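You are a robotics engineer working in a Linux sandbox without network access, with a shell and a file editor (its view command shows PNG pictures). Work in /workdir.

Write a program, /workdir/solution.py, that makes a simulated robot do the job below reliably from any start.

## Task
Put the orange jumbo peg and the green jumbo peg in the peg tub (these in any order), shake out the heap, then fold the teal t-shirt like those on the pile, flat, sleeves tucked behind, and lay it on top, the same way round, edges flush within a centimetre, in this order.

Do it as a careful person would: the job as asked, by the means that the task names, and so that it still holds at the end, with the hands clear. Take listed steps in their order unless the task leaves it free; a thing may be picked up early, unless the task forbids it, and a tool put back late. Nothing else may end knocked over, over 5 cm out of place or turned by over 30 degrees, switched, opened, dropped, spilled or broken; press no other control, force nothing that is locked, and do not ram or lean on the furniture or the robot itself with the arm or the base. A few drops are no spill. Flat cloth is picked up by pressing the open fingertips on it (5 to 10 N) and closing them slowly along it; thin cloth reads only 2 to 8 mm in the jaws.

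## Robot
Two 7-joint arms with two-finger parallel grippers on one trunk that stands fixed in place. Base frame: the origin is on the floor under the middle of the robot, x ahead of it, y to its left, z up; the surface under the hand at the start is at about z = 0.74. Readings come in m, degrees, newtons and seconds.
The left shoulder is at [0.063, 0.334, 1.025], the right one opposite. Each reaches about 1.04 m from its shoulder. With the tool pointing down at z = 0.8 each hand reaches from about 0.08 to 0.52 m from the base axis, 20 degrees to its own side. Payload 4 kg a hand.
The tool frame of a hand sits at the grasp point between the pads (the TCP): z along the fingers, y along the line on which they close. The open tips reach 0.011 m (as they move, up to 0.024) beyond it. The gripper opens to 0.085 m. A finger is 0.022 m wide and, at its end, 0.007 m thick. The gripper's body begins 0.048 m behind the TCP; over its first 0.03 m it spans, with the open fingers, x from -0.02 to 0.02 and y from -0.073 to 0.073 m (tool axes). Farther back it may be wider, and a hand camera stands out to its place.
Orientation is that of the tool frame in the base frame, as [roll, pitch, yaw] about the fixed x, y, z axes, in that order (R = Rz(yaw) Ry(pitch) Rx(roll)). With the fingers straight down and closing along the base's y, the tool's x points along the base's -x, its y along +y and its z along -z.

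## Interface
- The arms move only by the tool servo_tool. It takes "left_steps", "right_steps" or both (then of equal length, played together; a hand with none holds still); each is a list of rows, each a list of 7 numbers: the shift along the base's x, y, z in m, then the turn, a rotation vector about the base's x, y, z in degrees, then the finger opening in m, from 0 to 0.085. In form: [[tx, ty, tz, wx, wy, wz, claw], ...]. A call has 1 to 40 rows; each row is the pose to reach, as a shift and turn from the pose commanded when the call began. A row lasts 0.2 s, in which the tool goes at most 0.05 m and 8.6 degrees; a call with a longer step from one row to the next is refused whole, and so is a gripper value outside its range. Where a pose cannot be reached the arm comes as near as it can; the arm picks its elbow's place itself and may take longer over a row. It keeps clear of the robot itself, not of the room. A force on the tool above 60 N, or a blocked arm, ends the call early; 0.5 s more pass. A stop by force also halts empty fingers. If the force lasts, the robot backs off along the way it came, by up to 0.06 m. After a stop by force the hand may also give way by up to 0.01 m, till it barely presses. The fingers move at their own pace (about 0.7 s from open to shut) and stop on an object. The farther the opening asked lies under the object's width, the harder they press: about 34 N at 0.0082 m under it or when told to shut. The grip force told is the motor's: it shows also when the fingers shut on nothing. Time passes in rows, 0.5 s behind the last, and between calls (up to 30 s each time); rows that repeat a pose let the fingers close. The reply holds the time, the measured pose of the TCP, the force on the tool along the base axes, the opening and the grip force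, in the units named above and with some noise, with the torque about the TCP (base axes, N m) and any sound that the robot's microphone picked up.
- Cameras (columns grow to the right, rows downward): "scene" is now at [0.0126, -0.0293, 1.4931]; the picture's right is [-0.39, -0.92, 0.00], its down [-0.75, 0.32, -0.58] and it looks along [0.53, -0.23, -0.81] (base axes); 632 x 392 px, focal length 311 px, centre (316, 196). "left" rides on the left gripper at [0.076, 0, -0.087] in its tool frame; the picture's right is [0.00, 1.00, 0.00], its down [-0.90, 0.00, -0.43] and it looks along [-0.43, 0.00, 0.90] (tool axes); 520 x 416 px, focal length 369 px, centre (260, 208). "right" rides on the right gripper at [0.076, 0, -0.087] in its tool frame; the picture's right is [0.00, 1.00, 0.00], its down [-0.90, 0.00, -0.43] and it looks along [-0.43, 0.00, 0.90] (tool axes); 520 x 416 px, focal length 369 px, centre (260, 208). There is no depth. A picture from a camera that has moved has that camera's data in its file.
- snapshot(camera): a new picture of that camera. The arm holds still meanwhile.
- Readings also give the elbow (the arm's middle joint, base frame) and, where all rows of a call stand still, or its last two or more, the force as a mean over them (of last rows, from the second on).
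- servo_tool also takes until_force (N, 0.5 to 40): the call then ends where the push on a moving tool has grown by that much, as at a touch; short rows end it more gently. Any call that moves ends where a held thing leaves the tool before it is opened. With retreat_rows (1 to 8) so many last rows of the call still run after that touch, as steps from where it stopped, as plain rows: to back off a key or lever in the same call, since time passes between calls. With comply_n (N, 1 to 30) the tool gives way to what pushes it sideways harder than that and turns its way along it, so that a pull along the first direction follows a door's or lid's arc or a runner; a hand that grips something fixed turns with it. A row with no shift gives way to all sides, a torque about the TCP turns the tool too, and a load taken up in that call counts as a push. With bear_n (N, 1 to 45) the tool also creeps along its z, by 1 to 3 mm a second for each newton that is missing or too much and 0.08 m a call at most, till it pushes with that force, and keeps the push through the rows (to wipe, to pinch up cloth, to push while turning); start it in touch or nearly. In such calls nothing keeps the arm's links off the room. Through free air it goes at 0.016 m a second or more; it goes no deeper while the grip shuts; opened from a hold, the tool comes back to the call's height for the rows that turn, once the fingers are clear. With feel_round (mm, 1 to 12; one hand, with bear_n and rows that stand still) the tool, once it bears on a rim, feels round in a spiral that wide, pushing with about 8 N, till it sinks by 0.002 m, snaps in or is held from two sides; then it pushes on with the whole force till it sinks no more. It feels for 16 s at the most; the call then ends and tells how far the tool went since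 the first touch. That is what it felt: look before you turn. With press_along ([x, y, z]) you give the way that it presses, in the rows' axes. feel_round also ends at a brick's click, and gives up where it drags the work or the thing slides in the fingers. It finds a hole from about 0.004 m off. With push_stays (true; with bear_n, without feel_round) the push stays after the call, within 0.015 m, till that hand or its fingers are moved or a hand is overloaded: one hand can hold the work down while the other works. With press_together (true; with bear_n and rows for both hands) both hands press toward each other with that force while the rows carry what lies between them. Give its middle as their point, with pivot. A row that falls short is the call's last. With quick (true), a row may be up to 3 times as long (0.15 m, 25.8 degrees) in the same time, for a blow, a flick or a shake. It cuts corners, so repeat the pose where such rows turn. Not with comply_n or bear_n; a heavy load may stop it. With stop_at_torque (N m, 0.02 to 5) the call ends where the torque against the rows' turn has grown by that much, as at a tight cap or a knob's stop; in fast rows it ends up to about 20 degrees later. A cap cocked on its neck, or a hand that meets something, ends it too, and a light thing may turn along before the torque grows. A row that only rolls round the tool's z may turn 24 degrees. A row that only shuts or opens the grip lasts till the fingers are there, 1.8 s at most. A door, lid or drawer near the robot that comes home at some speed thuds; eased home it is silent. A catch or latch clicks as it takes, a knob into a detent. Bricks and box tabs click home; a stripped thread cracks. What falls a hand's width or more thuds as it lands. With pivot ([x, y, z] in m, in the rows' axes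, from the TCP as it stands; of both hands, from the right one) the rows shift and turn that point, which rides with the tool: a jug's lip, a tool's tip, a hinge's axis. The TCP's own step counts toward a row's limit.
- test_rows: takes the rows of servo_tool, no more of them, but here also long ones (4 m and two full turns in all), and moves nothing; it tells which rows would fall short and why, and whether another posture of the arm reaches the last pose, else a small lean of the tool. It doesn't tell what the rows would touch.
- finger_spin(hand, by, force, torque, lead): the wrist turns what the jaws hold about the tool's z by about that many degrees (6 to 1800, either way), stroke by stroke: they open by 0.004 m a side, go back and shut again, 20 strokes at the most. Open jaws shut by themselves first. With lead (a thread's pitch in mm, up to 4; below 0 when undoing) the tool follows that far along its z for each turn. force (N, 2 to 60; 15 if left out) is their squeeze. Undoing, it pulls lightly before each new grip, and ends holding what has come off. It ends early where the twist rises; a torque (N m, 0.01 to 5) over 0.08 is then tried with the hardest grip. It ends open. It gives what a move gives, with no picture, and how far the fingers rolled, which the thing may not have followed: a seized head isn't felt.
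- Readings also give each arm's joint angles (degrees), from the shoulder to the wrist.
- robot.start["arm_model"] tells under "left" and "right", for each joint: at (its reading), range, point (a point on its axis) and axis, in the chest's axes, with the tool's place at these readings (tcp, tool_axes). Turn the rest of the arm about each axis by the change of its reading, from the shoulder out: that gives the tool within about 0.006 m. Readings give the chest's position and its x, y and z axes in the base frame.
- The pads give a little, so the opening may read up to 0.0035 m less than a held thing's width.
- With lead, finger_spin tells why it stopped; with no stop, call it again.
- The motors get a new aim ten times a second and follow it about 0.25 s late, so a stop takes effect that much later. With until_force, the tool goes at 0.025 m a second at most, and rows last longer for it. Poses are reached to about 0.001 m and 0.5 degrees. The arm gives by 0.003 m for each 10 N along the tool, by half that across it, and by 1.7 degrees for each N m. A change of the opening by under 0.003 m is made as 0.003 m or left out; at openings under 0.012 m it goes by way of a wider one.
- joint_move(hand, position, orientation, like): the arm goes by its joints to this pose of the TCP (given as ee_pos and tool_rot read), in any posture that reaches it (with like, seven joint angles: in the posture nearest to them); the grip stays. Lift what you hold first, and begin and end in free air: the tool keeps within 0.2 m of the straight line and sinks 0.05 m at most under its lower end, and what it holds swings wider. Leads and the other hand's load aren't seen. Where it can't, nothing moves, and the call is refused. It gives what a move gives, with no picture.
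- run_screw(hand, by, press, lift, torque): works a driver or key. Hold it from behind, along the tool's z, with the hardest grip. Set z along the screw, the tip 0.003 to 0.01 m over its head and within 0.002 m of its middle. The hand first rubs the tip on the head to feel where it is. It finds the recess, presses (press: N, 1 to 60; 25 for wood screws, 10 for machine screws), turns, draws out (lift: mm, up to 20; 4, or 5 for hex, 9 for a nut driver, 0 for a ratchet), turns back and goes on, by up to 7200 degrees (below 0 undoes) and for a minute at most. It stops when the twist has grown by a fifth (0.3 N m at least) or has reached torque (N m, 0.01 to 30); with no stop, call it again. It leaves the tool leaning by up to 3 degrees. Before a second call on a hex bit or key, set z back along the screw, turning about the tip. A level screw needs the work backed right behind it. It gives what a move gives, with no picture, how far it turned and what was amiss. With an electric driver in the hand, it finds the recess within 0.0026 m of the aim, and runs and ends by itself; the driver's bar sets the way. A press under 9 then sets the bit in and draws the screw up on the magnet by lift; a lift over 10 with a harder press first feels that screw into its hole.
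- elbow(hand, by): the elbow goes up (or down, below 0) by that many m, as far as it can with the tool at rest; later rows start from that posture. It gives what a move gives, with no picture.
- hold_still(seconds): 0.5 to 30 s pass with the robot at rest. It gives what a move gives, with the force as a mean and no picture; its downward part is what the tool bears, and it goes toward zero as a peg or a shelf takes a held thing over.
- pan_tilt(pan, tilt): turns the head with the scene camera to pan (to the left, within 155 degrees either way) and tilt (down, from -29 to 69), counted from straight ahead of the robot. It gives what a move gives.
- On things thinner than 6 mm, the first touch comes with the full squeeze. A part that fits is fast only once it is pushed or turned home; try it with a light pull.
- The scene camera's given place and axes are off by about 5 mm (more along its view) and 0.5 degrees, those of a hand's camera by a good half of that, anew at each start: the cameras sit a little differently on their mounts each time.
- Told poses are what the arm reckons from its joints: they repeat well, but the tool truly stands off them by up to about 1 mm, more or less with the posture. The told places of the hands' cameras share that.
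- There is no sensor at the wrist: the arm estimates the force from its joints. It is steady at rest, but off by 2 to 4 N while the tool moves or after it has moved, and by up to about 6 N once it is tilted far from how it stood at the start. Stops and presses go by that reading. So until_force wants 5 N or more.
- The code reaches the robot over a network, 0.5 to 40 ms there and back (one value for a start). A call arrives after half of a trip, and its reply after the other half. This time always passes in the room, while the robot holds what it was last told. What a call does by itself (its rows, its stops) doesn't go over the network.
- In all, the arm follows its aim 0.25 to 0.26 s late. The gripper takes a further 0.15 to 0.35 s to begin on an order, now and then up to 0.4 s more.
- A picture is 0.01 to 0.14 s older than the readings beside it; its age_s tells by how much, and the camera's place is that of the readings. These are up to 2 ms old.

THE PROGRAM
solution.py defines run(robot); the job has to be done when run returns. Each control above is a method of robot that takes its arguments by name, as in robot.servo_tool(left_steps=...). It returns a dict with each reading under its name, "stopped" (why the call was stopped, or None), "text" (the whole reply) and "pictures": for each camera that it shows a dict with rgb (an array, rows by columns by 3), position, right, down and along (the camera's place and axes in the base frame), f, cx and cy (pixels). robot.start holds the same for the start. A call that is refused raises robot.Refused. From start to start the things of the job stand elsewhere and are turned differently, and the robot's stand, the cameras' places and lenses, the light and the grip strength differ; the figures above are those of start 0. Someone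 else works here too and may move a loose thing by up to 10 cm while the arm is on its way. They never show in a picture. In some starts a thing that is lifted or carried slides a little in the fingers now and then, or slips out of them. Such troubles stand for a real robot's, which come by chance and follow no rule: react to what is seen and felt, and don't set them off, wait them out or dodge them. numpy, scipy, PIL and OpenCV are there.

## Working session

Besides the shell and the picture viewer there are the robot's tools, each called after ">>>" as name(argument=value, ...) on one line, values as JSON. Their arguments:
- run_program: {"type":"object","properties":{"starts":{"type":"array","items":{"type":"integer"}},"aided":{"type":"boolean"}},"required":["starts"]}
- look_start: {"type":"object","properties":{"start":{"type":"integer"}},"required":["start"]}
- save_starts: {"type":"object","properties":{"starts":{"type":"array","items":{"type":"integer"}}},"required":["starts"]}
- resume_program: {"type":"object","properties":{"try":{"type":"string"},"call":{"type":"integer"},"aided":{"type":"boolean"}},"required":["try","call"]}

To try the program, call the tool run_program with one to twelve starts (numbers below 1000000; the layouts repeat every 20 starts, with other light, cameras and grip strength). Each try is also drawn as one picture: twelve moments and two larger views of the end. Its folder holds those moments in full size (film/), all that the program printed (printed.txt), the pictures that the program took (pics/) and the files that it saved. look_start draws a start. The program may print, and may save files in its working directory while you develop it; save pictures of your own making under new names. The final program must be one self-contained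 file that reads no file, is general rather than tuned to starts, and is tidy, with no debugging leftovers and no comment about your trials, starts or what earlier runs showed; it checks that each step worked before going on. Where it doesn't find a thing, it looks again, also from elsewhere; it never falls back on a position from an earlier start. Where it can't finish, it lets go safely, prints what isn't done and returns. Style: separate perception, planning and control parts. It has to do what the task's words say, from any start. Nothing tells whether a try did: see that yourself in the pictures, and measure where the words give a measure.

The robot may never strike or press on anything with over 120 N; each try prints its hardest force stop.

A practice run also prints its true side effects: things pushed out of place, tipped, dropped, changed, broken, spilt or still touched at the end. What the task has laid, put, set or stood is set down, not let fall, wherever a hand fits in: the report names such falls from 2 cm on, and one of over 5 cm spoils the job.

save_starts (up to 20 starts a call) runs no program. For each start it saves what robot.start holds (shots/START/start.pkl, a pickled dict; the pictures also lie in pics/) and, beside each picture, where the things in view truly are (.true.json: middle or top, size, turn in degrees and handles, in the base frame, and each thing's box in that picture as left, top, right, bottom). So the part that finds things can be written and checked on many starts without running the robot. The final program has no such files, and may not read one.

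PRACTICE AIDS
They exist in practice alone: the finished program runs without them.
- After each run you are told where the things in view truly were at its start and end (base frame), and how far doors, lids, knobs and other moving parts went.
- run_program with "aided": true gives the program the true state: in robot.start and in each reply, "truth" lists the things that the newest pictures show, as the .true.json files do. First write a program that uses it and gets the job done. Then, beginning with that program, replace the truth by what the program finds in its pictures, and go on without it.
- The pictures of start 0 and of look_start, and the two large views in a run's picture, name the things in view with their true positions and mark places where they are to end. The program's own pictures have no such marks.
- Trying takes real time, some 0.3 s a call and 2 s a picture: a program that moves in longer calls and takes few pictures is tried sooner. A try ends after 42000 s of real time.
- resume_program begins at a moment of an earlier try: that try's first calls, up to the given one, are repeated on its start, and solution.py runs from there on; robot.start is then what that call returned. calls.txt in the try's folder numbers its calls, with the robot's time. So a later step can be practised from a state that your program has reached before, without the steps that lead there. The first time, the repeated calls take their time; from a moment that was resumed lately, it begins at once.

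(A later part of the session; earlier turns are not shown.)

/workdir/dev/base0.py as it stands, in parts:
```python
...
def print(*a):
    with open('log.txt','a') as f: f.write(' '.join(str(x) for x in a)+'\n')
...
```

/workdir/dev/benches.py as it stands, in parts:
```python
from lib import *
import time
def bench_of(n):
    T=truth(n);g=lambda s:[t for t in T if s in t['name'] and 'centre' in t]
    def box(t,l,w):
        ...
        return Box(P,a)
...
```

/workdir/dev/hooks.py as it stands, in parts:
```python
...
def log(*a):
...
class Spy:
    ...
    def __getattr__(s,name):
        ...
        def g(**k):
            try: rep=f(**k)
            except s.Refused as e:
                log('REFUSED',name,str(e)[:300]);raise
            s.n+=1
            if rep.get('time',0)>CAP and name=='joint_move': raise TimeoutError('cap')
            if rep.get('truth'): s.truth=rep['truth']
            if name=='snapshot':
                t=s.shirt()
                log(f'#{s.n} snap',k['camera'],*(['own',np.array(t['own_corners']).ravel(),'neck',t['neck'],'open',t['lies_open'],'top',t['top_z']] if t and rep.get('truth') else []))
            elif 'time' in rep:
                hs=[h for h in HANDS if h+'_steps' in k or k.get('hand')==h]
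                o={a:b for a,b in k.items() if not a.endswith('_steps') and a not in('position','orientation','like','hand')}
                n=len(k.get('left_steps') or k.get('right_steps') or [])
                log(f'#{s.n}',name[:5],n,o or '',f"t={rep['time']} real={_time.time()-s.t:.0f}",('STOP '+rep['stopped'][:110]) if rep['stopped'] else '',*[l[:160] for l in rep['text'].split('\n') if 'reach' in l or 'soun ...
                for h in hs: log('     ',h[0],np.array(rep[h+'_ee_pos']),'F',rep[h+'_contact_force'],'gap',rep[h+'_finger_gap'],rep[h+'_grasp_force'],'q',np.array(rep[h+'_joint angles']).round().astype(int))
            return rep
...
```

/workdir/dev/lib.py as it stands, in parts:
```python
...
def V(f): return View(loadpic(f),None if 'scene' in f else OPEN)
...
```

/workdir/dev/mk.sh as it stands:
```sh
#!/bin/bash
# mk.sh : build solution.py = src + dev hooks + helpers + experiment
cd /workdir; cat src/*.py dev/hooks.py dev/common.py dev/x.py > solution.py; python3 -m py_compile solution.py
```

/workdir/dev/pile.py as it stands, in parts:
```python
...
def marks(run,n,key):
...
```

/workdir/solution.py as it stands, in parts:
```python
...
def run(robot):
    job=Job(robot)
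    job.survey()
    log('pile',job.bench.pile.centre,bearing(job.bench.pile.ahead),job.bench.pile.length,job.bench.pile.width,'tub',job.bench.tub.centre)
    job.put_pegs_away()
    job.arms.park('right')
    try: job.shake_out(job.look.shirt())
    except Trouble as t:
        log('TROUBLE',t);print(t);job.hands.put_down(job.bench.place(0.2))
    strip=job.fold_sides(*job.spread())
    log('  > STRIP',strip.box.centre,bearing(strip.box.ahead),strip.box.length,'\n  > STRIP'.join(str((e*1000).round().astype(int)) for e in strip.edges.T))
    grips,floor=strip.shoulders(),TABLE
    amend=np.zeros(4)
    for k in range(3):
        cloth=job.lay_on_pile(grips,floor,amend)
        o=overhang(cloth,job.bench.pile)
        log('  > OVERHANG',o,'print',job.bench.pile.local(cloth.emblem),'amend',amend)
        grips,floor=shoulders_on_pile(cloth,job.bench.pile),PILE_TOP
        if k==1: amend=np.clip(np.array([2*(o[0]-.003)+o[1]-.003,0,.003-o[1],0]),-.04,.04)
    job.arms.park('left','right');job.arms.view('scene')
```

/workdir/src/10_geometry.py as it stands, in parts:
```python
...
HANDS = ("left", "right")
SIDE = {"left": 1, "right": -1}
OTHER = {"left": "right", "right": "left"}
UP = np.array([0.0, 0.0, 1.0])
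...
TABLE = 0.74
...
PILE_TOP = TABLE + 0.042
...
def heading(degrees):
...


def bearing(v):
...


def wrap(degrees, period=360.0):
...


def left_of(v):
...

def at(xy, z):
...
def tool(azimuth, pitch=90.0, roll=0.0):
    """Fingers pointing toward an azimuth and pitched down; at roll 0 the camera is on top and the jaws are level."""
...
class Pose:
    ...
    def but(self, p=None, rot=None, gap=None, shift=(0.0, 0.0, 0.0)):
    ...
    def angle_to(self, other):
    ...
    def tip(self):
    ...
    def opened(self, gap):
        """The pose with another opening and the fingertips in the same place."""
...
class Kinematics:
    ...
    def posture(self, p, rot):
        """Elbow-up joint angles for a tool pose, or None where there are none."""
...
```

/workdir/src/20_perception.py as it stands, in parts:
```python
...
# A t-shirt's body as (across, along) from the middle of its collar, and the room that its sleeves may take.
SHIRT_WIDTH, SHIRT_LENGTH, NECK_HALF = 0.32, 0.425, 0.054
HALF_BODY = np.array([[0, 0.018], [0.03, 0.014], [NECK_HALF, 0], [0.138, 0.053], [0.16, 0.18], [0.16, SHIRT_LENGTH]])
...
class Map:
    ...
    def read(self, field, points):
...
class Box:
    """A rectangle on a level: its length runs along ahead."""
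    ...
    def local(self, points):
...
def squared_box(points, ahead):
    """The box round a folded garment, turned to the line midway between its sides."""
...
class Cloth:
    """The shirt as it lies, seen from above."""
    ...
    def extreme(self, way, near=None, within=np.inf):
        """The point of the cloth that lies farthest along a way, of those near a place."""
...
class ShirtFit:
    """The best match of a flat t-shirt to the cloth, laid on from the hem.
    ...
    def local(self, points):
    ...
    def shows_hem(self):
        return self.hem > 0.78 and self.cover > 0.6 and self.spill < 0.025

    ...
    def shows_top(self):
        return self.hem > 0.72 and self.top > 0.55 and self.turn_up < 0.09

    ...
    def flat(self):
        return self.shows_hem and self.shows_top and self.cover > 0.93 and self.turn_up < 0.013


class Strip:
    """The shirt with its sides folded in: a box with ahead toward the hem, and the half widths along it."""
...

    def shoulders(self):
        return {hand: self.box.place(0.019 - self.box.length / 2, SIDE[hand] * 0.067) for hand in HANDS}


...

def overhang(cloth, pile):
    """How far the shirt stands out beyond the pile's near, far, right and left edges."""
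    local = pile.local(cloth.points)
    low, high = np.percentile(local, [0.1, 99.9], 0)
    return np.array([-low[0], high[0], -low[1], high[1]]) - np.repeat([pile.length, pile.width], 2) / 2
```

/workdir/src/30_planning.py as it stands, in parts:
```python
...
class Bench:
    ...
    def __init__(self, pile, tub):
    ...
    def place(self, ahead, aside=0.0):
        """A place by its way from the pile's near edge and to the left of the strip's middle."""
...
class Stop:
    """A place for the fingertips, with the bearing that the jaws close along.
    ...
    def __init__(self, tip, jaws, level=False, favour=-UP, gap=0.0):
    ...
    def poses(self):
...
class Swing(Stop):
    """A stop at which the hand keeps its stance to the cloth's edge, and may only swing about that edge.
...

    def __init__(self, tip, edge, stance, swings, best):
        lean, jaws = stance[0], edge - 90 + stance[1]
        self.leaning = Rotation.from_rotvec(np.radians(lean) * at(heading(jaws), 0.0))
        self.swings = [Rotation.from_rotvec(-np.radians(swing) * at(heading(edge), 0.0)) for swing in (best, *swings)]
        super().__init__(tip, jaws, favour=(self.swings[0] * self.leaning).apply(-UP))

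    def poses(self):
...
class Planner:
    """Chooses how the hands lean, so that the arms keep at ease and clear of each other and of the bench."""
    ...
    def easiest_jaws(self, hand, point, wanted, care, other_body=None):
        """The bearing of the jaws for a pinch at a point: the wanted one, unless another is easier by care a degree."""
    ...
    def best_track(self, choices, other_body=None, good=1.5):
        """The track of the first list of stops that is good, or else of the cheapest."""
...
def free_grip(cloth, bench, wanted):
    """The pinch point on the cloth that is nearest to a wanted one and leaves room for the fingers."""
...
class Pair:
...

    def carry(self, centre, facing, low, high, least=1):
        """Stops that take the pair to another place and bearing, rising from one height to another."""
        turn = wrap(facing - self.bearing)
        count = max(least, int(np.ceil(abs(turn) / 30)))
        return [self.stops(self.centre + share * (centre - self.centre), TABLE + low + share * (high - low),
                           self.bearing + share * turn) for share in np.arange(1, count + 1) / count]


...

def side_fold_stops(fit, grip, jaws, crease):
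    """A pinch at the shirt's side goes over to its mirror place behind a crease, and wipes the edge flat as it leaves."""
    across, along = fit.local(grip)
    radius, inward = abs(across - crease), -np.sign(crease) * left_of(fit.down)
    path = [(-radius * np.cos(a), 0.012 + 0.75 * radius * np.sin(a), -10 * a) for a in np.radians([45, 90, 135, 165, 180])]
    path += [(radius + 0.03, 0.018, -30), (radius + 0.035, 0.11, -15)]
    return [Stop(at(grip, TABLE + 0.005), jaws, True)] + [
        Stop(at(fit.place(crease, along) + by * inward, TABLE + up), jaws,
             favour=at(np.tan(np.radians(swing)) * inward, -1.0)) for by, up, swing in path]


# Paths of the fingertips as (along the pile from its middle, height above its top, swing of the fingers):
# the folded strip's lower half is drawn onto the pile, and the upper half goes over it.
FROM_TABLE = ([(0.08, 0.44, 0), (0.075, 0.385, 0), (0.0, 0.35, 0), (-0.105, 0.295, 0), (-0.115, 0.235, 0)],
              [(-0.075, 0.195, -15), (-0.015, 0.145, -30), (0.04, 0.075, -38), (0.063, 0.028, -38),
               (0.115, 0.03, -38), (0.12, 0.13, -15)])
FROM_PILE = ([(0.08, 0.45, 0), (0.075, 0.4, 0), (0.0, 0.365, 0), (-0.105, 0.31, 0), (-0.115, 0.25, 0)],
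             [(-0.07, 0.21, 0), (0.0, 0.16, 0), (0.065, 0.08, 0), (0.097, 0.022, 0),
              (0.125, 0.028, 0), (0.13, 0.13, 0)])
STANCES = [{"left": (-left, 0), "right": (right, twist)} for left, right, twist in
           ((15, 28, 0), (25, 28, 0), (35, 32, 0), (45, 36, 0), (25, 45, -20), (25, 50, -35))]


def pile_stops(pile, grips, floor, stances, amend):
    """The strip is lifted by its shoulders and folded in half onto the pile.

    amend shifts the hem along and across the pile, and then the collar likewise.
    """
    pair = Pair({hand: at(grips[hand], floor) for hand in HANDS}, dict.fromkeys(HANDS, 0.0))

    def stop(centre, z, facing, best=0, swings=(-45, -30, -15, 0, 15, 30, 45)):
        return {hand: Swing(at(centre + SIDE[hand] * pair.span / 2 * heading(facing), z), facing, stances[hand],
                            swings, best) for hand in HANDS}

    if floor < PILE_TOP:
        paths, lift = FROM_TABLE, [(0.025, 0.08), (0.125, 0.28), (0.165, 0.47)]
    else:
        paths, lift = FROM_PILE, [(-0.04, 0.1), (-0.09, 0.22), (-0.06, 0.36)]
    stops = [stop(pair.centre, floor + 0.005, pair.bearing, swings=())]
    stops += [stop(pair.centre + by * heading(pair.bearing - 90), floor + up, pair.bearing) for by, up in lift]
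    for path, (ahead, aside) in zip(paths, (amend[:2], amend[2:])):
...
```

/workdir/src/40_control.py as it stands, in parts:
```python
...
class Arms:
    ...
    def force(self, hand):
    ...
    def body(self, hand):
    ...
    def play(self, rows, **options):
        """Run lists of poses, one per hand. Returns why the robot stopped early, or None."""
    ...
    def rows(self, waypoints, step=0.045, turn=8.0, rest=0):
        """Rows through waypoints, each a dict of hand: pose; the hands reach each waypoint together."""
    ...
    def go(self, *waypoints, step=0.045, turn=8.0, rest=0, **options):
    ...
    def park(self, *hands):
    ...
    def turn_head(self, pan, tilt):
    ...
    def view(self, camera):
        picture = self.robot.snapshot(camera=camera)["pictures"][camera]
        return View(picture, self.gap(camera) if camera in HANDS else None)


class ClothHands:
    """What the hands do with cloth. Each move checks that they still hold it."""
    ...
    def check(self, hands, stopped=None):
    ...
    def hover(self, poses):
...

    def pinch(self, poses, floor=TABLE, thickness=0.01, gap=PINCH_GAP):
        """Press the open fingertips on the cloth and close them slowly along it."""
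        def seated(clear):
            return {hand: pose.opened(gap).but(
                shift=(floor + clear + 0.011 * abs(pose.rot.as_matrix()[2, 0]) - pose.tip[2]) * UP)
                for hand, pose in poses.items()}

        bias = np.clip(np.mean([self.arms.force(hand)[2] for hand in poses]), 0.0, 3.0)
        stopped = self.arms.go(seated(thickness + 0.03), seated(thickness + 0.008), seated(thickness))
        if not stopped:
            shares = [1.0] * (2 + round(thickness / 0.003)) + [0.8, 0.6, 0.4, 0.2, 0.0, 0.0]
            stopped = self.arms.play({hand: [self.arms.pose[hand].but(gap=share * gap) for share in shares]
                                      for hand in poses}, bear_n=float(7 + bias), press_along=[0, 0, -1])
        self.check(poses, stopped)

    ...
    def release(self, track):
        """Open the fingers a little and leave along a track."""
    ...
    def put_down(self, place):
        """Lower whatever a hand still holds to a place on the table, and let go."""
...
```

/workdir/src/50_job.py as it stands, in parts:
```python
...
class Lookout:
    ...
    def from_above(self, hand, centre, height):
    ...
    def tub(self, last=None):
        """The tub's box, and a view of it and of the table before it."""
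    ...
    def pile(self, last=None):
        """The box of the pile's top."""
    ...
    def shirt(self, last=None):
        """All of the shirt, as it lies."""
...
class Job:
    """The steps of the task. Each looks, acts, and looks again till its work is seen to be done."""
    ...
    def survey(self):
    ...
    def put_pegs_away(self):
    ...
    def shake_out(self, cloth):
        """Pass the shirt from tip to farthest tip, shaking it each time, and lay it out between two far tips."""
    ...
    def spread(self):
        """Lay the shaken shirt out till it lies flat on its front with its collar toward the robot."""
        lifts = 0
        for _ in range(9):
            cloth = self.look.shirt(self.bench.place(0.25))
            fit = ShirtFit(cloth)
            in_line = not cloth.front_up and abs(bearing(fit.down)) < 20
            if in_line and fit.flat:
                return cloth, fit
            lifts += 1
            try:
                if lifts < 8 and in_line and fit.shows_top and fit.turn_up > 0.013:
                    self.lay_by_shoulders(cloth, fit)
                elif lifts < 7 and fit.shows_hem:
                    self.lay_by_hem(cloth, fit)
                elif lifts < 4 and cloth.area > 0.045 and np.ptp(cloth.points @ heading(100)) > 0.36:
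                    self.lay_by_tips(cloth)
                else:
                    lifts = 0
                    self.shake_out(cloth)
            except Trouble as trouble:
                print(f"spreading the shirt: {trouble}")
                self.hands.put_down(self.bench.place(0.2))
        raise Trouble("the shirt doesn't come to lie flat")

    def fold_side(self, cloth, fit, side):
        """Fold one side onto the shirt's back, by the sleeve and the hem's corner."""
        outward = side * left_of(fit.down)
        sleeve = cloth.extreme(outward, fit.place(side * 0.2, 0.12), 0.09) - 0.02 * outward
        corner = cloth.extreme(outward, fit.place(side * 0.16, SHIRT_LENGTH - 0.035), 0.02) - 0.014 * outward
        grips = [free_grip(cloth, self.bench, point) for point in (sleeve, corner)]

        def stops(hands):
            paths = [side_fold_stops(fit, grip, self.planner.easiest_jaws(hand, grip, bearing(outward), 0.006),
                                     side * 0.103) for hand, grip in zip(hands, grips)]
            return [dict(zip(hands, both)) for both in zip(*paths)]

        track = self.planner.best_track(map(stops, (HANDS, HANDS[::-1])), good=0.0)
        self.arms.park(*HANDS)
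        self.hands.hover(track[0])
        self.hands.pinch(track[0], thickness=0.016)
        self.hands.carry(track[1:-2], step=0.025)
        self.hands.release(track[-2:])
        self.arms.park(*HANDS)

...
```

View /workdir/view/a.png

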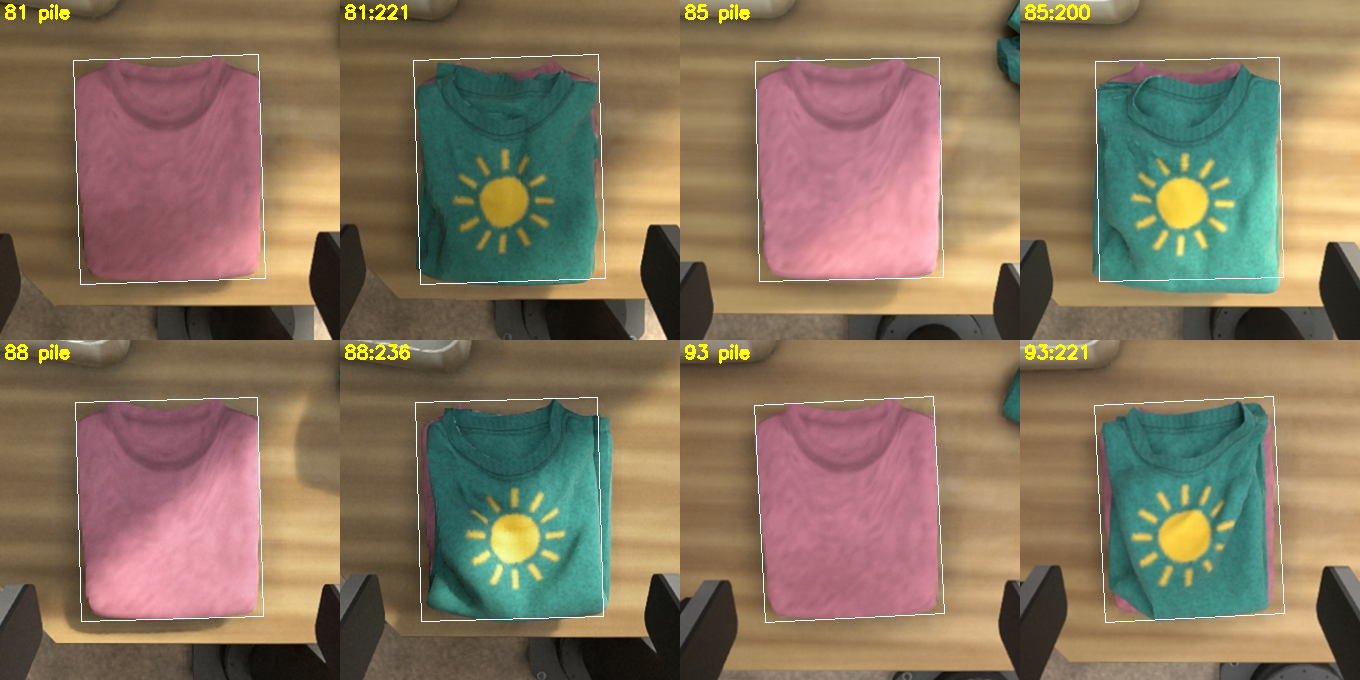

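```bash
cd /workdir; for n in 81 85 92 82 88 93 94; do echo "== $n"; awk '/STRIP\[/{f=1} /OVERH/{if(f){print;exit}} f' runs/018_start$n/log.txt | grep -A2 -E "servo (1[0-9]|2[0-9]|3[0-9]|40)|> track" | grep -v -e '^--' -e joint| cut -c1-135 | grep -v -E "gap 0.085" | head -11; done
```

```text
== 81
  > track (0.78, {'l': [15, 15, 15, 21, 21, 15, 21, 15, 15, 21, 33, 33, 21, 15, 21], 'r': [28, 28, 28, 28, 28, 28, 28, 28, 28, 31, 40, 
#173 servo 11 {'bear_n': 7.15, 'press_along': [0, 0, -1]} t=490.2 real=2925 
      l [ 0.371 -0.03   0.769] F [0.5, 0.4, 6.4] gap 0.0019 36.9 q [ 38  40  -5 112 -24  20  71]
      r [ 0.367 -0.18   0.769] F [1.6, 0.0, 7.5] gap 0.0024 41.3 q [-12  40 -17 134 -73  18 159]
#174 servo 24  t=495.6 real=2979 
      l [0.467 0.261 1.24 ] F [-0.6, 0.0, -0.3] gap 0.0019 36.2 q [  9   4  12  71 -16  92  91]
      r [0.477 0.109 1.241] F [1.0, 0.1, 0.6] gap 0.0024 42.0 q [ 35  33   2  31 -26  99  50]
#175 servo 29  t=501.9 real=3061 
      l [0.464 0.26  0.833] F [-1.0, 0.4, 0.6] gap 0.0019 36.5 q [  8  39  14  98 -26  62 108]
      r [0.473 0.108 0.825] F [1.0, 0.1, 3.8] gap 0.0024 42.0 q [ 26  66  -3  54 -39  84  67]
== 85
  > track (0.78, {'l': [15, 15, 15, 21, 21, 21, 15, 21, 21, 21, 33, 33, 21, 15, 21], 'r': [28, 28, 28, 28, 31, 31, 28, 28, 28, 31, 40, 
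#156 servo 11 {'bear_n': 7.15, 'press_along': [0, 0, -1]} t=413.0 real=2361 
      l [0.371 0.01  0.769] F [2.0, -0.5, 6.4] gap 0.0076 4.7 q [ 32  39  -8 118 -26  15  76]
      r [ 0.37  -0.139  0.77 ] F [2.2, -1.4, 7.0] gap 0.0076 4.7 q [ -5  41 -18 132 -77  17 158]
#157 servo 23  t=418.3 real=2435 
      l [0.521 0.285 1.24 ] F [0.3, -1.5, 0.3] gap 0.0029 37.2 q [  2  12  10  61 -18  95  94]
      r [0.525 0.132 1.238] F [0.7, 0.0, -1.7] gap 0.004 34.6 q [ 42  31   9  37 -20  85  57]
#158 servo 28  t=424.4 real=2529 
      l [0.518 0.284 0.832] F [-1.4, -0.2, 1.1] gap 0.0029 36.3 q [  6  45  17  86 -27  70 109]
      r [0.526 0.133 0.829] F [0.9, -1.3, -1.0] gap 0.0036 34.4 q [ 28  68   1  43 -39  84  66]
== 92
  > track (0.8, {'l': [15, 15, 15, 33, 21, 15, 15, 21, 21, 21, 33, 33, 21, 15, 21], 'r': [28, 28, 28, 31, 31, 28, 28, 28, 28, 31, 40, 4
#211 servo 11 {'bear_n': 7.0, 'press_along': [0, 0, -1]} t=555.2 real=3170 
      l [ 0.386 -0.109  0.768] F [-0.8, -0.1, 6.9] gap 0.0031 30.2 q [ 44  46  -5  98 -17  27  63]
      r [ 0.372 -0.257  0.769] F [4.7, -0.5, 6.9] gap 0.0027 40.6 q [-23  40 -12 134 -63  23 160]
#212 servo 25  t=560.7 real=3274 
      l [0.525 0.201 1.24 ] F [0.1, -0.5, -0.2] gap 0.0031 29.4 q [ 15  12  11  60 -16  92  84]
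      r [0.527 0.049 1.239] F [2.5, 0.5, -0.6] gap 0.0027 40.0 q [ 28  23  -4  50 -16  81  62]
#213 servo 29  t=567.0 real=3435 
      l [0.522 0.2   0.832] F [-1.3, -0.1, 0.3] gap 0.0031 28.8 q [ 11  45  10  85 -25  67  97]
      r [0.53  0.049 0.824] F [3.2, -1.0, 0.3] gap 0.0027 39.7 q [ 18  71  -8  43 -32  92  66]
== 82
  > track (0.75, {'l': [15, 15, 15, 33, 21, 21, 15, 21, 21, 21, 33, 33, 21, 15, 21], 'r': [28, 28, 28, 31, 31, 28, 28, 28, 28, 31, 40, 
      r [ 0.36 -0.46  1.1 ] F [0.8, -0.9, -0.5] gap 0.0849 0.0 q [-25  -9   1 106  -3  68  12]
#177 servo 11 {'bear_n': 7.6, 'press_along': [0, 0, -1]} t=467.1 real=2899 
      l [ 0.415 -0.113  0.769] F [0.8, 0.2, 7.7] gap 0.0033 31.7 q [ 42  47  -5  94 -15  29  59]
      r [ 0.41  -0.262  0.769] F [1.9, -2.3, 7.1] gap 0.0072 4.8 q [-19  41  -9 125 -49  29 147]
#178 servo 24  t=472.4 real=2962 
      l [0.555 0.189 1.241] F [0.2, -1.8, -0.1] gap 0.0027 30.7 q [ 14  17   8  54 -14  92  80]
      r [0.565 0.038 1.239] F [-0.3, 0.0, -0.9] gap 0.0036 41.5 q [ 25  28  -3  42 -18  85  68]
#179 servo 28  t=478.6 real=3049 
      l [0.552 0.188 0.832] F [-0.5, -0.1, -0.9] gap 0.0027 31.5 q [ 14  49  16  78 -30  71  96]
      r [0.564 0.037 0.825] F [-0.3, -3.1, 1.7] gap 0.0033 41.9 q [ 18  70  -6  41 -30  89  71]
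== 88
  > track (0.77, {'l': [15, 15, 15, 21, 21, 15, 15, 15, 15, 21, 33, 33, 21, 15, 21], 'r': [28, 28, 28, 31, 31, 31, 28, 28, 28, 31, 40, 
#186 servo 11 {'bear_n': 7.7, 'press_along': [0, 0, -1]} t=524.2 real=3333 
      l [0.356 0.031 0.768] F [1.5, -1.4, 8.7] gap 0.0024 42.9 q [  31   37   -9  123  -32   11 -101]
      r [ 0.367 -0.117  0.769] F [1.7, 0.8, 9.0] gap 0.004 34.0 q [  0  41 -16 130 -70  18 150]
#187 servo 24  t=529.5 real=3440 
      l [0.462 0.357 1.24 ] F [0.9, -1.4, -1.4] gap 0.0024 42.6 q [  4   5  26  70 -21  97 -73]
      r [0.468 0.204 1.239] F [0.0, 1.0, 0.5] gap 0.0036 32.3 q [ 49  33   4  34 -13  84  47]
#188 servo 29  t=536.0 real=3558 
      l [0.459 0.355 0.832] F [0.4, -0.3, -0.4] gap 0.0024 42.4 q [  1  41  22  97 -27  66 -60]
      r [0.471 0.204 0.828] F [-0.4, 1.8, -0.4] gap 0.0032 31.4 q [ 32  74  -7  34 -36  88  53]
== 93
  > track (1.23, {'l': [15, 15, 15, 33, 33, 21, 21, 15, 15, 21, 21, 21, 21, 15, 15], 'r': [28, 28, 28, 40, 51, 51, 40, 31, 28, 28, 28, 
#175 servo 11 {'bear_n': 7.35, 'press_along': [0, 0, -1]} t=499.2 real=3009 
      l [0.508 0.059 0.769] F [0.7, -2.0, 7.4] gap 0.0061 6.8 q [ 22  45  -1  98 -25  32 -92]
      r [ 0.509 -0.09   0.768] F [-0.7, 0.3, 8.1] gap 0.0027 28.0 q [  6  47  -9 105 -45  30 118]
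#176 servo 25  t=505.5 real=3100 
      l [0.64  0.392 1.238] F [0.6, 1.3, -2.7] gap 0.003 31.9 q [-10  20  14  56 -28  82 -69]
      r [0.645 0.24  1.233] F [-1.5, 1.8, -0.8] gap 0.0023 26.7 q [50 41 12 34 -6 55 61]
#177 servo 29  t=511.8 real=3254 
      l [0.644 0.392 0.832] F [0.4, -2.2, -0.9] gap 0.003 31.8 q [ -8  63  13  46 -23  90 -75]
      r [0.639 0.24  0.831] F [-2.4, 0.9, 1.3] gap 0.0023 27.2 q [ 40  63   1  49 -23  41  71]
== 94
  > track (0.89, {'l': [15, 15, 21, 33, 21, 21, 15, 15, 15, 21, 33, 33, 21, 15, 21], 'r': [28, 28, 28, 31, 40, 31, 28, 28, 28, 31, 40, 
      r [ 0.36  -0.46   1.101] F [0.7, 0.4, -1.0] gap 0.0848 0.1 q [-24  -9   2 106  -3  68  12]
#175 servo 11 {'bear_n': 7.0, 'press_along': [0, 0, -1]} t=469.6 real=2751 
      l [ 0.473 -0.096  0.77 ] F [2.9, 0.6, 7.0] gap 0.0076 3.8 q [ 38  50  -3  87 -17  34  65]
      r [ 0.468 -0.245  0.769] F [3.5, 0.1, 7.2] gap 0.0016 27.0 q [-14  43  -7 115 -45  34 138]
#176 servo 24  t=475.0 real=2815 
      l [0.609 0.209 1.238] F [-0.6, 1.7, -0.6] gap 0.0019 32.1 q [  7  26   5  40 -16  98  83]
      r [0.61  0.058 1.237] F [0.0, 0.1, -0.2] gap 0.0016 26.2 q [ 30  25   0  53 -14  65  71]
#177 servo 28  t=481.9 real=2894 
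      l [0.608 0.21  0.832] F [0.4, 1.6, -1.2] gap 0.0019 32.2 q [  6  55   6  62 -21  78  91]
      r [0.613 0.057 0.83 ] F [0.9, 2.2, -1.4] gap 0.0016 25.7 q [ 20  65  -2  46 -30  76  76]
```

```bash
cd /workdir; git status >/dev/null 2>&1 || echo nogit; mkdir -p old && cp -r src old/src018 && python3 - <<'E'
p='src/30_planning.py';s=open(p).read()
i=s.index('def side_fold_stops')
s=s[:i]+'''def side_fold_stops(fit, grip, jaws, crease):
    """A pinch at the shirt's side rolls over to its mirror place behind a crease, and wipes the edge flat as it leaves."""
    across, along = fit.local(grip)
    radius, inward = abs(across - crease), -np.sign(crease) * left_of(fit.down)
    path = [(-radius, 0.005, 40)]
    path += [(-radius * np.cos(a), 0.014 + 0.7 * radius * np.sin(a), swing)
             for a, swing in zip(np.radians([45, 90, 135, 165, 180]), (20, -5, -30, -45, -50))]
    path += [(radius + 0.03, 0.02, -50), (radius + 0.05, 0.11, -30)]
    return [Stop(at(fit.place(crease, along) + by * inward, TABLE + up), jaws, True,
                 at(np.tan(np.radians(swing)) * inward, -1.0)) for by, up, swing in path]


STANCES = [{"left": (-left, 0), "right": (right, twist)} for left, right, twist in
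           ((20, 25, 0), (30, 30, 0), (45, 36, 0), (25, 45, -20), (25, 50, -35))]


def swing_stops(box, floor, half_span, stances, path):
    """Stops for both hands astride a box's middle line, from rows of (along it, height, best swing, other swings)."""
    return [{hand: Swing(at(box.place(along, SIDE[hand] * half_span), floor + up), bearing(box.left), stances[hand], *swings)
             for hand in HANDS} for along, up, *swings in path]


def half_fold_stops(strip, length, stances):
    """The shoulders go over onto the hem, so that the folded shirt has a given length; the fingers wipe the collar flat."""
    start, free = 0.036 - strip.length / 2, (-30, -15, 0, 15, 30)
    crease, radius = length + 0.01 - strip.length / 2, length - 0.041
    path = [(start, 0.005, 0, ())]
    path += [(crease - radius * np.cos(a), 0.02 + 0.92 * radius * np.sin(a), swing, free)
             for a, swing in zip(np.radians([25, 55, 90, 125, 155]), (10, 0, -15, -30, -38))]
    path += [(crease + radius + ahead, up, swing, free)
             for ahead, up, swing in ((0.0, 0.028, -38), (0.052, 0.03, -38), (0.057, 0.13, -15))]
    return swing_stops(strip, TABLE, 0.067, stances, path)


def stack_stops(packet, floor, pile, stances):
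    """The folded shirt is lifted by its fold, hung over the pile's far edge and drawn onto the pile."""
    grip, free = 0.032 - packet.length / 2, (-15, 15, 30)
    lift = [(grip, 0.005, 0, ())] + [(grip + ahead, up, 0, free) for ahead, up in ((0.03, 0.1), (0.09, 0.2), (0.11, 0.28))]
    lay = [(along, up, 0, free) for along, up in ((0.115, 0.235), (0.115, 0.17), (0.06, 0.15), (-0.01, 0.09))]
    lay += [(grip + ahead, up, 0, ()) for ahead, up in ((0.02, 0.04), (0.0, 0.014), (-0.035, 0.02), (-0.04, 0.12))]
    return swing_stops(packet, floor, 0.062, stances, lift) + swing_stops(pile, PILE_TOP, 0.062, stances, lay)

'''
s=s.replace("def __init__(self, tip, edge, stance, swings, best):","def __init__(self, tip, edge, stance, best, swings):")
open(p,'w').write(s)

p='src/40_control.py';s=open(p).read()
old=s[s.index('    def pinch(self'):s.index('    def carry(self')]
new='''    def pinch(self, poses, floor=TABLE, thickness=0.01, outward=None):
        """Press the open fingertips on the cloth and close them slowly along it.

        Where a hand has a way outward, only the finger on that side travels, so that the rest of the cloth stays put.
        """
        gap, lead = self.PINCH_GAP, dict.fromkeys(poses, np.zeros(3))
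        for hand, way in (outward or {}).items():
            jaws = heading(poses[hand].jaws)
            lead[hand] = at(np.sign(jaws @ way) * gap / 2 * jaws, 0.0)

        def seated(clear):
            return {hand: pose.opened(gap).but(
                shift=lead[hand] + (floor + clear + 0.011 * abs(pose.rot.as_matrix()[2, 0]) - pose.tip[2]) * UP)
                for hand, pose in poses.items()}

        bias = np.clip(np.mean([self.arms.force(hand)[2] for hand in poses]), 0.0, 3.0)
        stopped = self.arms.go(seated(thickness + 0.03), seated(thickness + 0.008), seated(thickness))
        if not stopped:
            shares = [1.0] * (2 + round(thickness / 0.003)) + [0.8, 0.6, 0.4, 0.2, 0.0, 0.0, 0.0]
            stopped = self.arms.play(
                {hand: [self.arms.pose[hand].but(gap=share * gap, shift=(before - 1) * lead[hand])
                        for before, share in zip([1.0] + shares, shares)] for hand in poses},
                bear_n=float(7 + bias), press_along=[0, 0, -1])
        self.check(poses, stopped)

'''
s=s.replace(old,new)
open(p,'w').write(s)

p='src/20_perception.py';s=open(p).read()
s=s.replace("0.32, 0.425, 0.054","0.32, 0.432, 0.054")
s=s.replace("self.spill < 0.025","self.spill < 0.035").replace("self.turn_up < 0.09","self.turn_up < 0.1")
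s=s.replace("return self.shows_hem and self.shows_top and self.cover > 0.93 and self.turn_up < 0.013","return self.shows_hem and self.top > 0.67 and self.cover > 0.93 and self.turn_up < 0.018")
i=s.index('''
    def shoulders(self):''');j=s.index('def overhang')
s=s[:i]+'\n\n'+s[j:]
open(p,'w').write(s)

p='src/50_job.py';s=open(p).read()
s=s.replace("fit.turn_up > 0.013","fit.turn_up > 0.018")
i=s.index('    def fold_side(self')
s=s[:i]+'''    def handle(self, track, floor, thickness, outward, pause=1):
        """Pinch with both hands at a track's start, follow it with a rest at one of its stops, and let go."""
        self.arms.park(*HANDS)
        self.hands.hover(track[0])
        self.hands.pinch(track[0], floor, thickness, outward)
        if pause > 1:
            self.hands.carry(track[1:pause], step=0.03, rest=8)
        self.hands.carry(track[pause:-2], step=0.025)
        self.hands.release(track[-2:])

    def fold_side(self, cloth, fit, side):
        """Fold one side onto the shirt's back, by the sleeve and the hem's corner."""
        outward = side * left_of(fit.down)
        sleeve = cloth.extreme(outward, fit.place(side * 0.2, 0.12), 0.09) - 0.018 * outward
        corner = cloth.extreme(outward, fit.place(side * 0.16, SHIRT_LENGTH - 0.04), 0.02) - 0.012 * outward
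        grips = [free_grip(cloth, self.bench, point) for point in (sleeve, corner)]

        def stops(hands):
            paths = [side_fold_stops(fit, grip, self.planner.easiest_jaws(hand, grip, bearing(fit.down), 0.02),
                                     side * 0.099) for hand, grip in zip(hands, grips)]
            return [dict(zip(hands, both)) for both in zip(*paths)]

        track = self.planner.best_track(map(stops, (HANDS, HANDS[::-1])), good=0.0)
        far = max(HANDS, key=lambda hand: track[0][hand].tip[:2] @ fit.down)
        self.handle(track, TABLE, 0.016, {far: fit.down})
        self.arms.park(*HANDS)

    def fold_sides(self, cloth, fit):
        for side in (1, -1):
            self.fold_side(cloth, fit, side)
            cloth = self.look.shirt(fit.place(0.0, 0.21))
        return Strip(cloth, fit.down)

    def fold_in_half(self, strip):
        track = self.planner.best_track(half_fold_stops(strip.box, 0.222, each) for each in STANCES)
        self.handle(track, TABLE, 0.012, dict.fromkeys(HANDS, -strip.box.ahead))
        return self.folded(strip.box.place(0.11, 0.0), TABLE)

    def folded(self, place, floor):
        hand = "left" if place[1] > -0.05 else "right"
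        self.arms.park(OTHER[hand])
        return Cloth(self.look.from_above(hand, place, 0.42), place, floor + 0.012, 0.25)

    def lay_on_pile(self, packet, floor):
        track = self.planner.best_track(stack_stops(packet, floor, self.bench.pile, each) for each in STANCES)
        self.handle(track, floor, 0.026, dict.fromkeys(HANDS, -packet.ahead), 5)
        return self.folded(self.bench.pile.centre, PILE_TOP)

'''
open(p,'w').write(s)
E
cd dev; cat fits.py; python3 fits.py 018 2>&1 | cut -c1-150 | tail -75
```

```text
nogit
import sys
from lib import *
out=[]
for d in sorted(glob.glob(f'/workdir/runs/{sys.argv[1]}_start*')):
    n=d.split('start')[1];L=open(d+'/log.txt').read().split('\n')
    fs=sorted(glob.glob(d+'/pics/*.png'),key=lambda f:int(os.path.basename(f).split('_')[0]));fs=[f for f in fs if '/000_' not in f];k=-1;row=[]
    for l in L:
        if ' snap ' in l: k+=1
        if '> FIT' in l: row.append(fs[k])
    s=n
    for f in row[:6]:
        v=V(f);c=Cloth(v,v.position[:2]+[0.07,0]);F=ShirtFit(c)
        s+=f" |{os.path.basename(f)[:3]}{'F' if c.front_up else ' '} c{F.cover*100:.0f} s{F.spill*1000:2.0f} h{F.hem*100:.0f} t{F.top*100:.0f} u{F.turn_up*1000:3.0f} d{bearing(F.down):4.0f}"
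    print(s)
80 |104F c61 s12 h62 t37 u148 d-172 |124  c74 s 2 h94 t49 u109 d-177 |150  c97 s 6 h97 t69 u -1 d  91 |173  c98 s15 h92 t76 u -4 d   6 |214  c59 s16 h
81 |107F c67 s24 h60 t38 u 38 d-103 |129  c70 s 3 h94 t40 u122 d-179 |153  c90 s 2 h89 t43 u 25 d  87 |174  c98 s12 h95 t78 u -2 d   3
82 |106F c57 s 9 h64 t32 u168 d-178 |129  c68 s 2 h93 t38 u128 d-173 |153  c91 s 3 h94 t70 u 32 d  90 |177  c96 s 9 h87 t79 u -2 d   6
83 |103  c74 s 4 h97 t37 u109 d-177 |125  c86 s 2 h84 t62 u 36 d   5 |144  c95 s 7 h92 t57 u  4 d   6
85 |105  c72 s 4 h93 t37 u118 d-164 |130  c88 s 3 h90 t56 u 34 d  89 |152  c97 s12 h93 t75 u -3 d   3
87 |106  c69 s 2 h94 t42 u134 d-161 |129  c88 s 2 h91 t55 u 39 d   3 |149  c94 s 7 h87 t58 u -2 d   5
88 |104F c57 s12 h59 t37 u 29 d-110 |125  c73 s 5 h85 t41 u110 d 107 |147  c77 s 6 h92 t35 u112 d   4 |170  c76 s 2 h88 t39 u 90 d  93 |189  c95 s 8 h
89 |105  c37 s 6 h57 t19 u245 d 156 |126  c77 s 4 h73 t55 u 70 d  98 |148  c59 s 5 h62 t38 u152 d-164 |170  c76 s 3 h94 t37 u102 d-174 |192  c87 s 2 h
92 |105F c74 s28 h65 t39 u 40 d -88 |126  c69 s 2 h70 t40 u114 d-175 |148F c60 s24 h59 t14 u 74 d-108 |167  c67 s 3 h87 t36 u131 d 178 |193  c94 s 3 h
93 |100  c57 s11 h62 t41 u165 d-172 |124  c71 s 3 h95 t43 u120 d-173 |150  c97 s 6 h94 t78 u -1 d  92 |173  c97 s 9 h93 t76 u -1 d   3
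94 |106F c74 s26 h64 t39 u 34 d -91 |127  c73 s 2 h78 t38 u106 d-175 |152  c97 s10 h94 t69 u -3 d  88 |175  c97 s11 h92 t71 u -4 d   4
97 |105F c57 s14 h64 t35 u 39 d-116 |126  c82 s 2 h92 t36 u 67 d-155 |152  c96 s13 h93 t74 u -3 d  92 |174  c68 s26 h64 t36 u 27 d 117 |213  c59 s 7 h
```

```bash
cd /workdir; sed -i 's/self.spill < 0.035/self.spill < 0.028/' src/20_perception.py; cat > dev/x.py <<'E'
def side_fold_stops_A(fit, grip, jaws, crease):
    across, along = fit.local(grip)
    radius, inward = abs(across - crease), -np.sign(crease) * left_of(fit.down)
    path = [(-radius * np.cos(a), 0.012 + 0.75 * radius * np.sin(a), -14 * a) for a in np.radians([45, 90, 135, 165, 180])]
    path += [(radius + 0.05, 0.018, -40), (radius + 0.06, 0.11, -15)]
    return [Stop(at(grip, TABLE + 0.005), jaws, True)] + [
        Stop(at(fit.place(crease, along) + by * inward, TABLE + up), jaws,
             favour=at(np.tan(np.radians(swing)) * inward, -1.0)) for by, up, swing in path]
def fold_side_A(self, cloth, fit, side):
    outward = side * left_of(fit.down)
    sleeve = cloth.extreme(outward, fit.place(side * 0.2, 0.12), 0.09) - 0.03 * outward
    corner = cloth.extreme(outward, fit.place(side * 0.16, SHIRT_LENGTH - 0.035), 0.02) - 0.024 * outward
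    grips = [free_grip(cloth, self.bench, point) for point in (sleeve, corner)]
    def stops(hands):
        paths = [side_fold_stops_A(fit, grip, self.planner.easiest_jaws(hand, grip, bearing(outward), 0.006),
                                 side * 0.099) for hand, grip in zip(hands, grips)]
        return [dict(zip(hands, both)) for both in zip(*paths)]
    track = self.planner.best_track(map(stops, (HANDS, HANDS[::-1])), good=0.0)
    self.handle(track, TABLE, 0.016, dict.fromkeys(HANDS,outward))
    self.arms.park(*HANDS)
SNAP=[0]
_carry=ClothHands.carry
def _carry2(s,*a,**k):
    _carry(s,*a,**k)
    if SNAP[0]:
        m=(s.arms.pose['left'].tip+s.arms.pose['right'].tip)/2
        s.arms.turn_head(round(bearing(m)/10)*10,55);s.arms.view('scene')
ClothHands.carry=_carry2
@dev
def run(robot):
    job=Job(robot)
    if int(robot.start['pictures']['scene']['rgb'].sum())%5<2: Job.fold_side=fold_side_A;log('  > VARIANT A')
    else: log('  > VARIANT B')
    job.survey()
    pile=job.bench.pile
    log('pile',pile.centre,bearing(pile.ahead),pile.length,pile.width,'tub',job.bench.tub.centre)
    job.put_pegs_away()
    job.arms.park('right')
    try: job.shake_out(job.look.shirt())
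    except Trouble as t:
        log('TROUBLE',t);print(t);job.hands.put_down(job.bench.place(0.2))
    flat=job.spread()
    SNAP[0]=1
    strip=job.fold_sides(*flat)
    log('  > STRIP',strip.box.centre,bearing(strip.box.ahead),strip.box.length,'\n  > STRIP'.join(str((e*1000).round().astype(int)) for e in strip.edges.T))
    cloth=job.fold_in_half(strip)
    packet,floor=squared_box(cloth.points,strip.box.ahead),TABLE
    log('  > PACKET',packet.centre,bearing(packet.ahead),packet.length,packet.width,'print',cloth.front_up and packet.local(cloth.emblem))
    for k in range(2):
        cloth=job.lay_on_pile(packet,floor)
        packet,floor=squared_box(cloth.points,pile.ahead),PILE_TOP
        log('  > OVERHANG',overhang(cloth,pile),'turn',round(bearing(packet.ahead)-bearing(pile.ahead),1),'print',cloth.front_up and pile.local(cloth.emblem))
    job.arms.park('left','right');job.arms.view('scene')
E
sed -i "s/'top',t\['top_z'\]\]/'top',t['top_z'],'corners',np.array(t['corners']).ravel()]/; s/^CAP=640/CAP=720/" dev/hooks.py
bash dev/mk.sh; cd dev; cat > e.py <<'E'
from benches import *
import pickle
exec(open('x.py').read().split('SNAP=')[0])
# dry run of the folding steps on saved pictures with a stand-in robot
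from pile import marks
start=pickle.load(open('/workdir/shots/19/start.pkl','rb'))
class R:
    Refused=KeyError
    def __init__(s): s.start=start
job=Job(R());A=job.arms
def play(rows,**o):
    for h,r in rows.items():
        for a,b in zip([A.pose[h]]+r,r): assert np.linalg.norm(a.p-b.p)<.05 and a.angle_to(b)<8.6
        A.pose[h]=r[-1]
A.play=play;A.travel=lambda h,p:A.pose.__setitem__(h,p);A.holds=lambda h,t:t<0.005;A.turn_head=lambda *a:0
A.body=lambda h:A.kinematics[h].body(A.kinematics[h].posture(np.array([0.36,0.46*SIDE[h],1.1]),tool(15*SIDE[h],75)))
cur=[None];A.view=lambda c:cur[0]
def cl(f):
    v=V(f);cur[0]=v;return Cloth(v,v.position[:2]+[0.07,0])
_t=Planner.track
def tr(s,*a):
    r=_t(s,*a);print('   ',round(r[1],2),r[0] and {h[0]:[int(round(np.degrees(np.arccos(min(1,-t[h].ahead[2]))))) for t in r[0]] for h in r[0][0]},r[0] and [round(wrap(p.jaws,180)) for p in r[0][0].values()]);return r
Planner.track=tr
for n in (81,88,93,94,92):
    print(n);job.bench=job.planner.bench=bench_of(n%20)
    c=cl(marks('018',n,'> FIT')[-1]);f=ShirtFit(c)
    for side in (1,-1): job.fold_side(c,f,side)
    if n==81: fold_side_A(job,c,f,1)
    s=Strip(cl(marks('018',n,'STRIP')[0]),f.down)
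    job.fold_in_half(s)
    pk=Box(np.array([s.box.place(a,b) for a in(.016,.238) for b in(-.09,.09)]*3),s.box.ahead)
    job.lay_on_pile(pk,TABLE);job.lay_on_pile(job.bench.pile,PILE_TOP)
E
python3 e.py
```

```text
81
    1.09 {'l': [30, 20, 5, 10, 15, 15, 15, 10], 'r': [20, 20, 20, 35, 45, 50, 50, 45]} [3, 3]
    1.45 {'r': [15, 5, 5, 30, 45, 50, 50, 35], 'l': [35, 20, 15, 20, 25, 25, 30, 35]} [3, 3]
    1.18 {'l': [10, 15, 15, 30, 45, 50, 50, 40], 'r': [35, 20, 0, 10, 10, 10, 5, 5]} [3, 3]
    1.07 {'r': [35, 20, 5, 25, 45, 50, 50, 50], 'l': [45, 40, 35, 35, 40, 45, 45, 40]} [3, 18]
    0.84 {'l': [5, 0, 15, 15, 15, 15, 15, 0], 'r': [10, 15, 30, 30, 45, 45, 45, 30]} [-87, -87]
    1.06 {'r': [15, 15, 15, 30, 45, 45, 45, 30], 'l': [5, 15, 15, 15, 15, 15, 30, 30]} [-87, -87]
    1.36 {'l': [20, 22, 20, 25, 20, 25, 25, 36, 36], 'r': [25, 25, 25, 25, 25, 25, 25, 29, 29]} [-1, -1]
    inf None None
    inf None None
    0.83 {'l': [45, 45, 45, 47, 45, 45, 45, 45, 45, 45, 45, 45], 'r': [36, 36, 36, 36, 36, 36, 36, 36, 36, 36, 36, 36]} [-1, -1]
    inf None None
    inf None None
    0.8 {'l': [45, 45, 45, 45, 45, 45, 45, 45, 45, 45, 45, 45], 'r': [36, 36, 36, 36, 36, 36, 36, 36, 36, 36, 36, 36]} [1, 1]
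88
    1.21 {'l': [25, 15, 5, 10, 15, 15, 15, 10], 'r': [25, 25, 20, 30, 45, 45, 45, 45]} [7, -8]
    1.17 {'r': [20, 10, 5, 30, 45, 50, 50, 35], 'l': [35, 20, 0, 0, 5, 5, 10, 15]} [7, 7]
    1.31 {'l': [0, 10, 15, 30, 45, 50, 50, 40], 'r': [40, 20, 0, 0, 5, 5, 10, 20]} [7, 7]
    0.96 {'r': [25, 15, 5, 25, 45, 50, 50, 30], 'l': [35, 35, 30, 35, 45, 50, 50, 50]} [7, 7]
    1.24 {'l': [20, 20, 20, 25, 20, 20, 20, 25, 25], 'r': [25, 27, 25, 25, 25, 25, 29, 29, 29]} [5, 5]
    0.7 {'l': [20, 20, 20, 25, 20, 20, 20, 20, 20, 20, 20, 20], 'r': [25, 25, 25, 29, 25, 25, 25, 25, 25, 25, 25, 25]} [5, 5]
    0.68 {'l': [20, 20, 20, 20, 20, 20, 20, 20, 20, 20, 20, 20], 'r': [25, 25, 25, 25, 25, 25, 25, 25, 25, 25, 25, 25]} [1, 1]
93
    1.6 {'l': [35, 20, 5, 10, 10, 10, 10, 5], 'r': [55, 50, 50, 45, 45, 50, 50, 45]} [3, -27]
    1.67 {'r': [5, 5, 10, 30, 45, 50, 50, 35], 'l': [30, 30, 30, 35, 35, 35, 35, 40]} [3, 33]
    1.65 {'l': [10, 10, 15, 30, 45, 50, 50, 35], 'r': [30, 30, 30, 35, 35, 35, 35, 35]} [3, -42]
    1.6 {'r': [35, 20, 0, 5, 5, 5, 5, 5], 'l': [50, 45, 45, 40, 40, 40, 40, 40]} [3, 48]
    inf None None
    inf None None
    inf None None
    inf None None
    inf None NoneTraceback (most recent call last):
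  File "/workdir/dev/e.py", line 30, in <module>
    job.fold_in_half(s)
    ~~~~~~~~~~~~~~~~^^^
  File "src", line 1378, in fold_in_half
  File "src", line 716, in best_track
lib.Trouble: the arms can't get there
```

```bash
cd /workdir; python3 - <<'E'
p='src/30_planning.py';s=open(p).read()
old=s[s.index('def half_fold_stops'):s.index('def stack_stops')]
new='''def half_fold_stops(strip, length, stances):
    """The shoulders draw the strip into easy reach and go over onto the hem; the fingers wipe the collar flat."""
    start, free = 0.036 - strip.length / 2, (-30, -15, 0, 15, 30)
    nearer = max(0.02, strip.place(strip.length / 2, 0.0)[0] - 0.73)
    crease, radius = length + 0.01 - strip.length / 2 - nearer, length - 0.041
    path = [(start, 0.005, 0, ()), (start - nearer, 0.025, 0, free)]
    path += [(crease - radius * np.cos(a), 0.02 + 0.92 * radius * np.sin(a), swing, free)
             for a, swing in zip(np.radians([25, 55, 90, 125, 155]), (0, 0, -15, -30, -38))]
    path += [(crease + radius + ahead, up, swing, free)
             for ahead, up, swing in ((0.0, 0.028, -38), (0.052, 0.03, -38), (0.057, 0.13, -15))]
    return swing_stops(strip, TABLE, 0.067, stances, path)


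'''
s=s.replace(old,new)
s=s.replace("lay += [(grip + ahead, up, 0, ()) for","lay += [(grip + ahead, up, 0, free) for")
open(p,'w').write(s)
p='src/50_job.py';s=open(p).read()
s=s.replace("return self.folded(strip.box.place(0.11, 0.0), TABLE)","return self.folded(sum(pose.tip[:2] for pose in track[-3].values()) / 2 - 0.07 * strip.box.ahead, TABLE)")
open(p,'w').write(s)
p='dev/e.py';s=open(p).read()
s=s.replace("    for side in (1,-1): job.fold_side(c,f,side)\n    if n==81: fold_side_A(job,c,f,1)\n","")
s=s.replace("[s.box.place(a,b) for a in(.016,.238)","[s.box.place(a-max(.02,s.box.place(.216,0)[0]-.73),b) for a in(.016,.238)").replace("(81,88,93,94,92)","(81,88,93,94,92,87)")
open(p,'w').write(s)
E
cd dev; python3 e.py
```

```text
81
    1.11 {'l': [20, 20, 20, 20, 25, 20, 20, 20, 25, 25], 'r': [25, 29, 25, 25, 29, 29, 29, 25, 25, 29]} [-1, -1]
    0.52 {'l': [20, 20, 20, 25, 20, 20, 20, 20, 25, 25, 25, 25], 'r': [25, 25, 25, 25, 25, 25, 25, 25, 25, 25, 25, 25]} [-1, -1]
    0.64 {'l': [20, 20, 20, 20, 20, 20, 20, 20, 25, 25, 25, 25], 'r': [25, 25, 25, 25, 25, 25, 25, 25, 25, 25, 25, 25]} [1, 1]
88
    1.08 {'l': [20, 20, 20, 20, 25, 25, 20, 20, 20, 25], 'r': [25, 29, 25, 25, 29, 29, 25, 25, 29, 29]} [5, 5]
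    0.38 {'l': [20, 20, 20, 20, 20, 20, 20, 20, 20, 25, 25, 25], 'r': [25, 25, 25, 25, 25, 25, 25, 25, 25, 25, 25, 25]} [5, 5]
    0.43 {'l': [20, 20, 20, 20, 20, 20, 20, 20, 20, 25, 25, 25], 'r': [25, 25, 25, 25, 25, 25, 25, 25, 25, 25, 25, 25]} [1, 1]
93
    1.13 {'l': [20, 20, 20, 20, 25, 25, 20, 20, 25, 25], 'r': [25, 29, 25, 25, 29, 29, 25, 25, 25, 29]} [0, 0]
    0.51 {'l': [20, 20, 20, 20, 20, 20, 20, 20, 20, 20, 20, 20], 'r': [25, 25, 25, 25, 38, 38, 29, 25, 25, 25, 25, 25]} [0, 0]
    0.51 {'l': [20, 20, 20, 20, 20, 20, 20, 20, 20, 20, 20, 20], 'r': [25, 25, 29, 38, 38, 38, 29, 25, 25, 25, 25, 25]} [2, 2]
94
    1.14 {'l': [20, 20, 20, 20, 25, 20, 25, 25, 25, 36], 'r': [25, 29, 29, 25, 29, 29, 29, 25, 25, 25]} [-2, -2]
    0.47 {'l': [20, 20, 25, 25, 20, 20, 20, 20, 20, 20, 20, 20], 'r': [25, 25, 25, 25, 29, 25, 25, 25, 25, 25, 25, 25]} [-2, -2]
    0.36 {'l': [20, 20, 20, 20, 20, 20, 20, 20, 20, 20, 20, 20], 'r': [25, 25, 25, 25, 29, 25, 25, 25, 25, 25, 25, 25]} [1, 1]
92
    1.17 {'l': [20, 20, 20, 20, 25, 20, 25, 25, 36, 36], 'r': [25, 29, 29, 25, 29, 29, 29, 25, 25, 25]} [-5, -5]
    0.51 {'l': [20, 20, 25, 25, 20, 20, 20, 20, 20, 20, 25, 20], 'r': [25, 25, 25, 25, 25, 25, 25, 25, 25, 25, 25, 25]} [-5, -5]
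    0.4 {'l': [20, 20, 20, 20, 20, 20, 20, 20, 20, 20, 25, 25], 'r': [25, 25, 25, 25, 25, 25, 25, 25, 25, 25, 25, 25]} [1, 1]
87
    1.21 {'l': [20, 20, 20, 20, 25, 20, 20, 25, 25, 25], 'r': [25, 29, 25, 25, 29, 29, 29, 25, 25, 29]} [-2, -2]
    0.53 {'l': [20, 20, 20, 25, 20, 20, 20, 20, 25, 25, 25, 25], 'r': [25, 25, 25, 25, 25, 25, 25, 25, 25, 25, 25, 25]} [-2, -2]
    0.64 {'l': [20, 20, 20, 20, 20, 20, 20, 20, 25, 25, 25, 25], 'r': [25, 25, 25, 25, 25, 25, 25, 25, 25, 25, 25, 25]} [1, 1]
```

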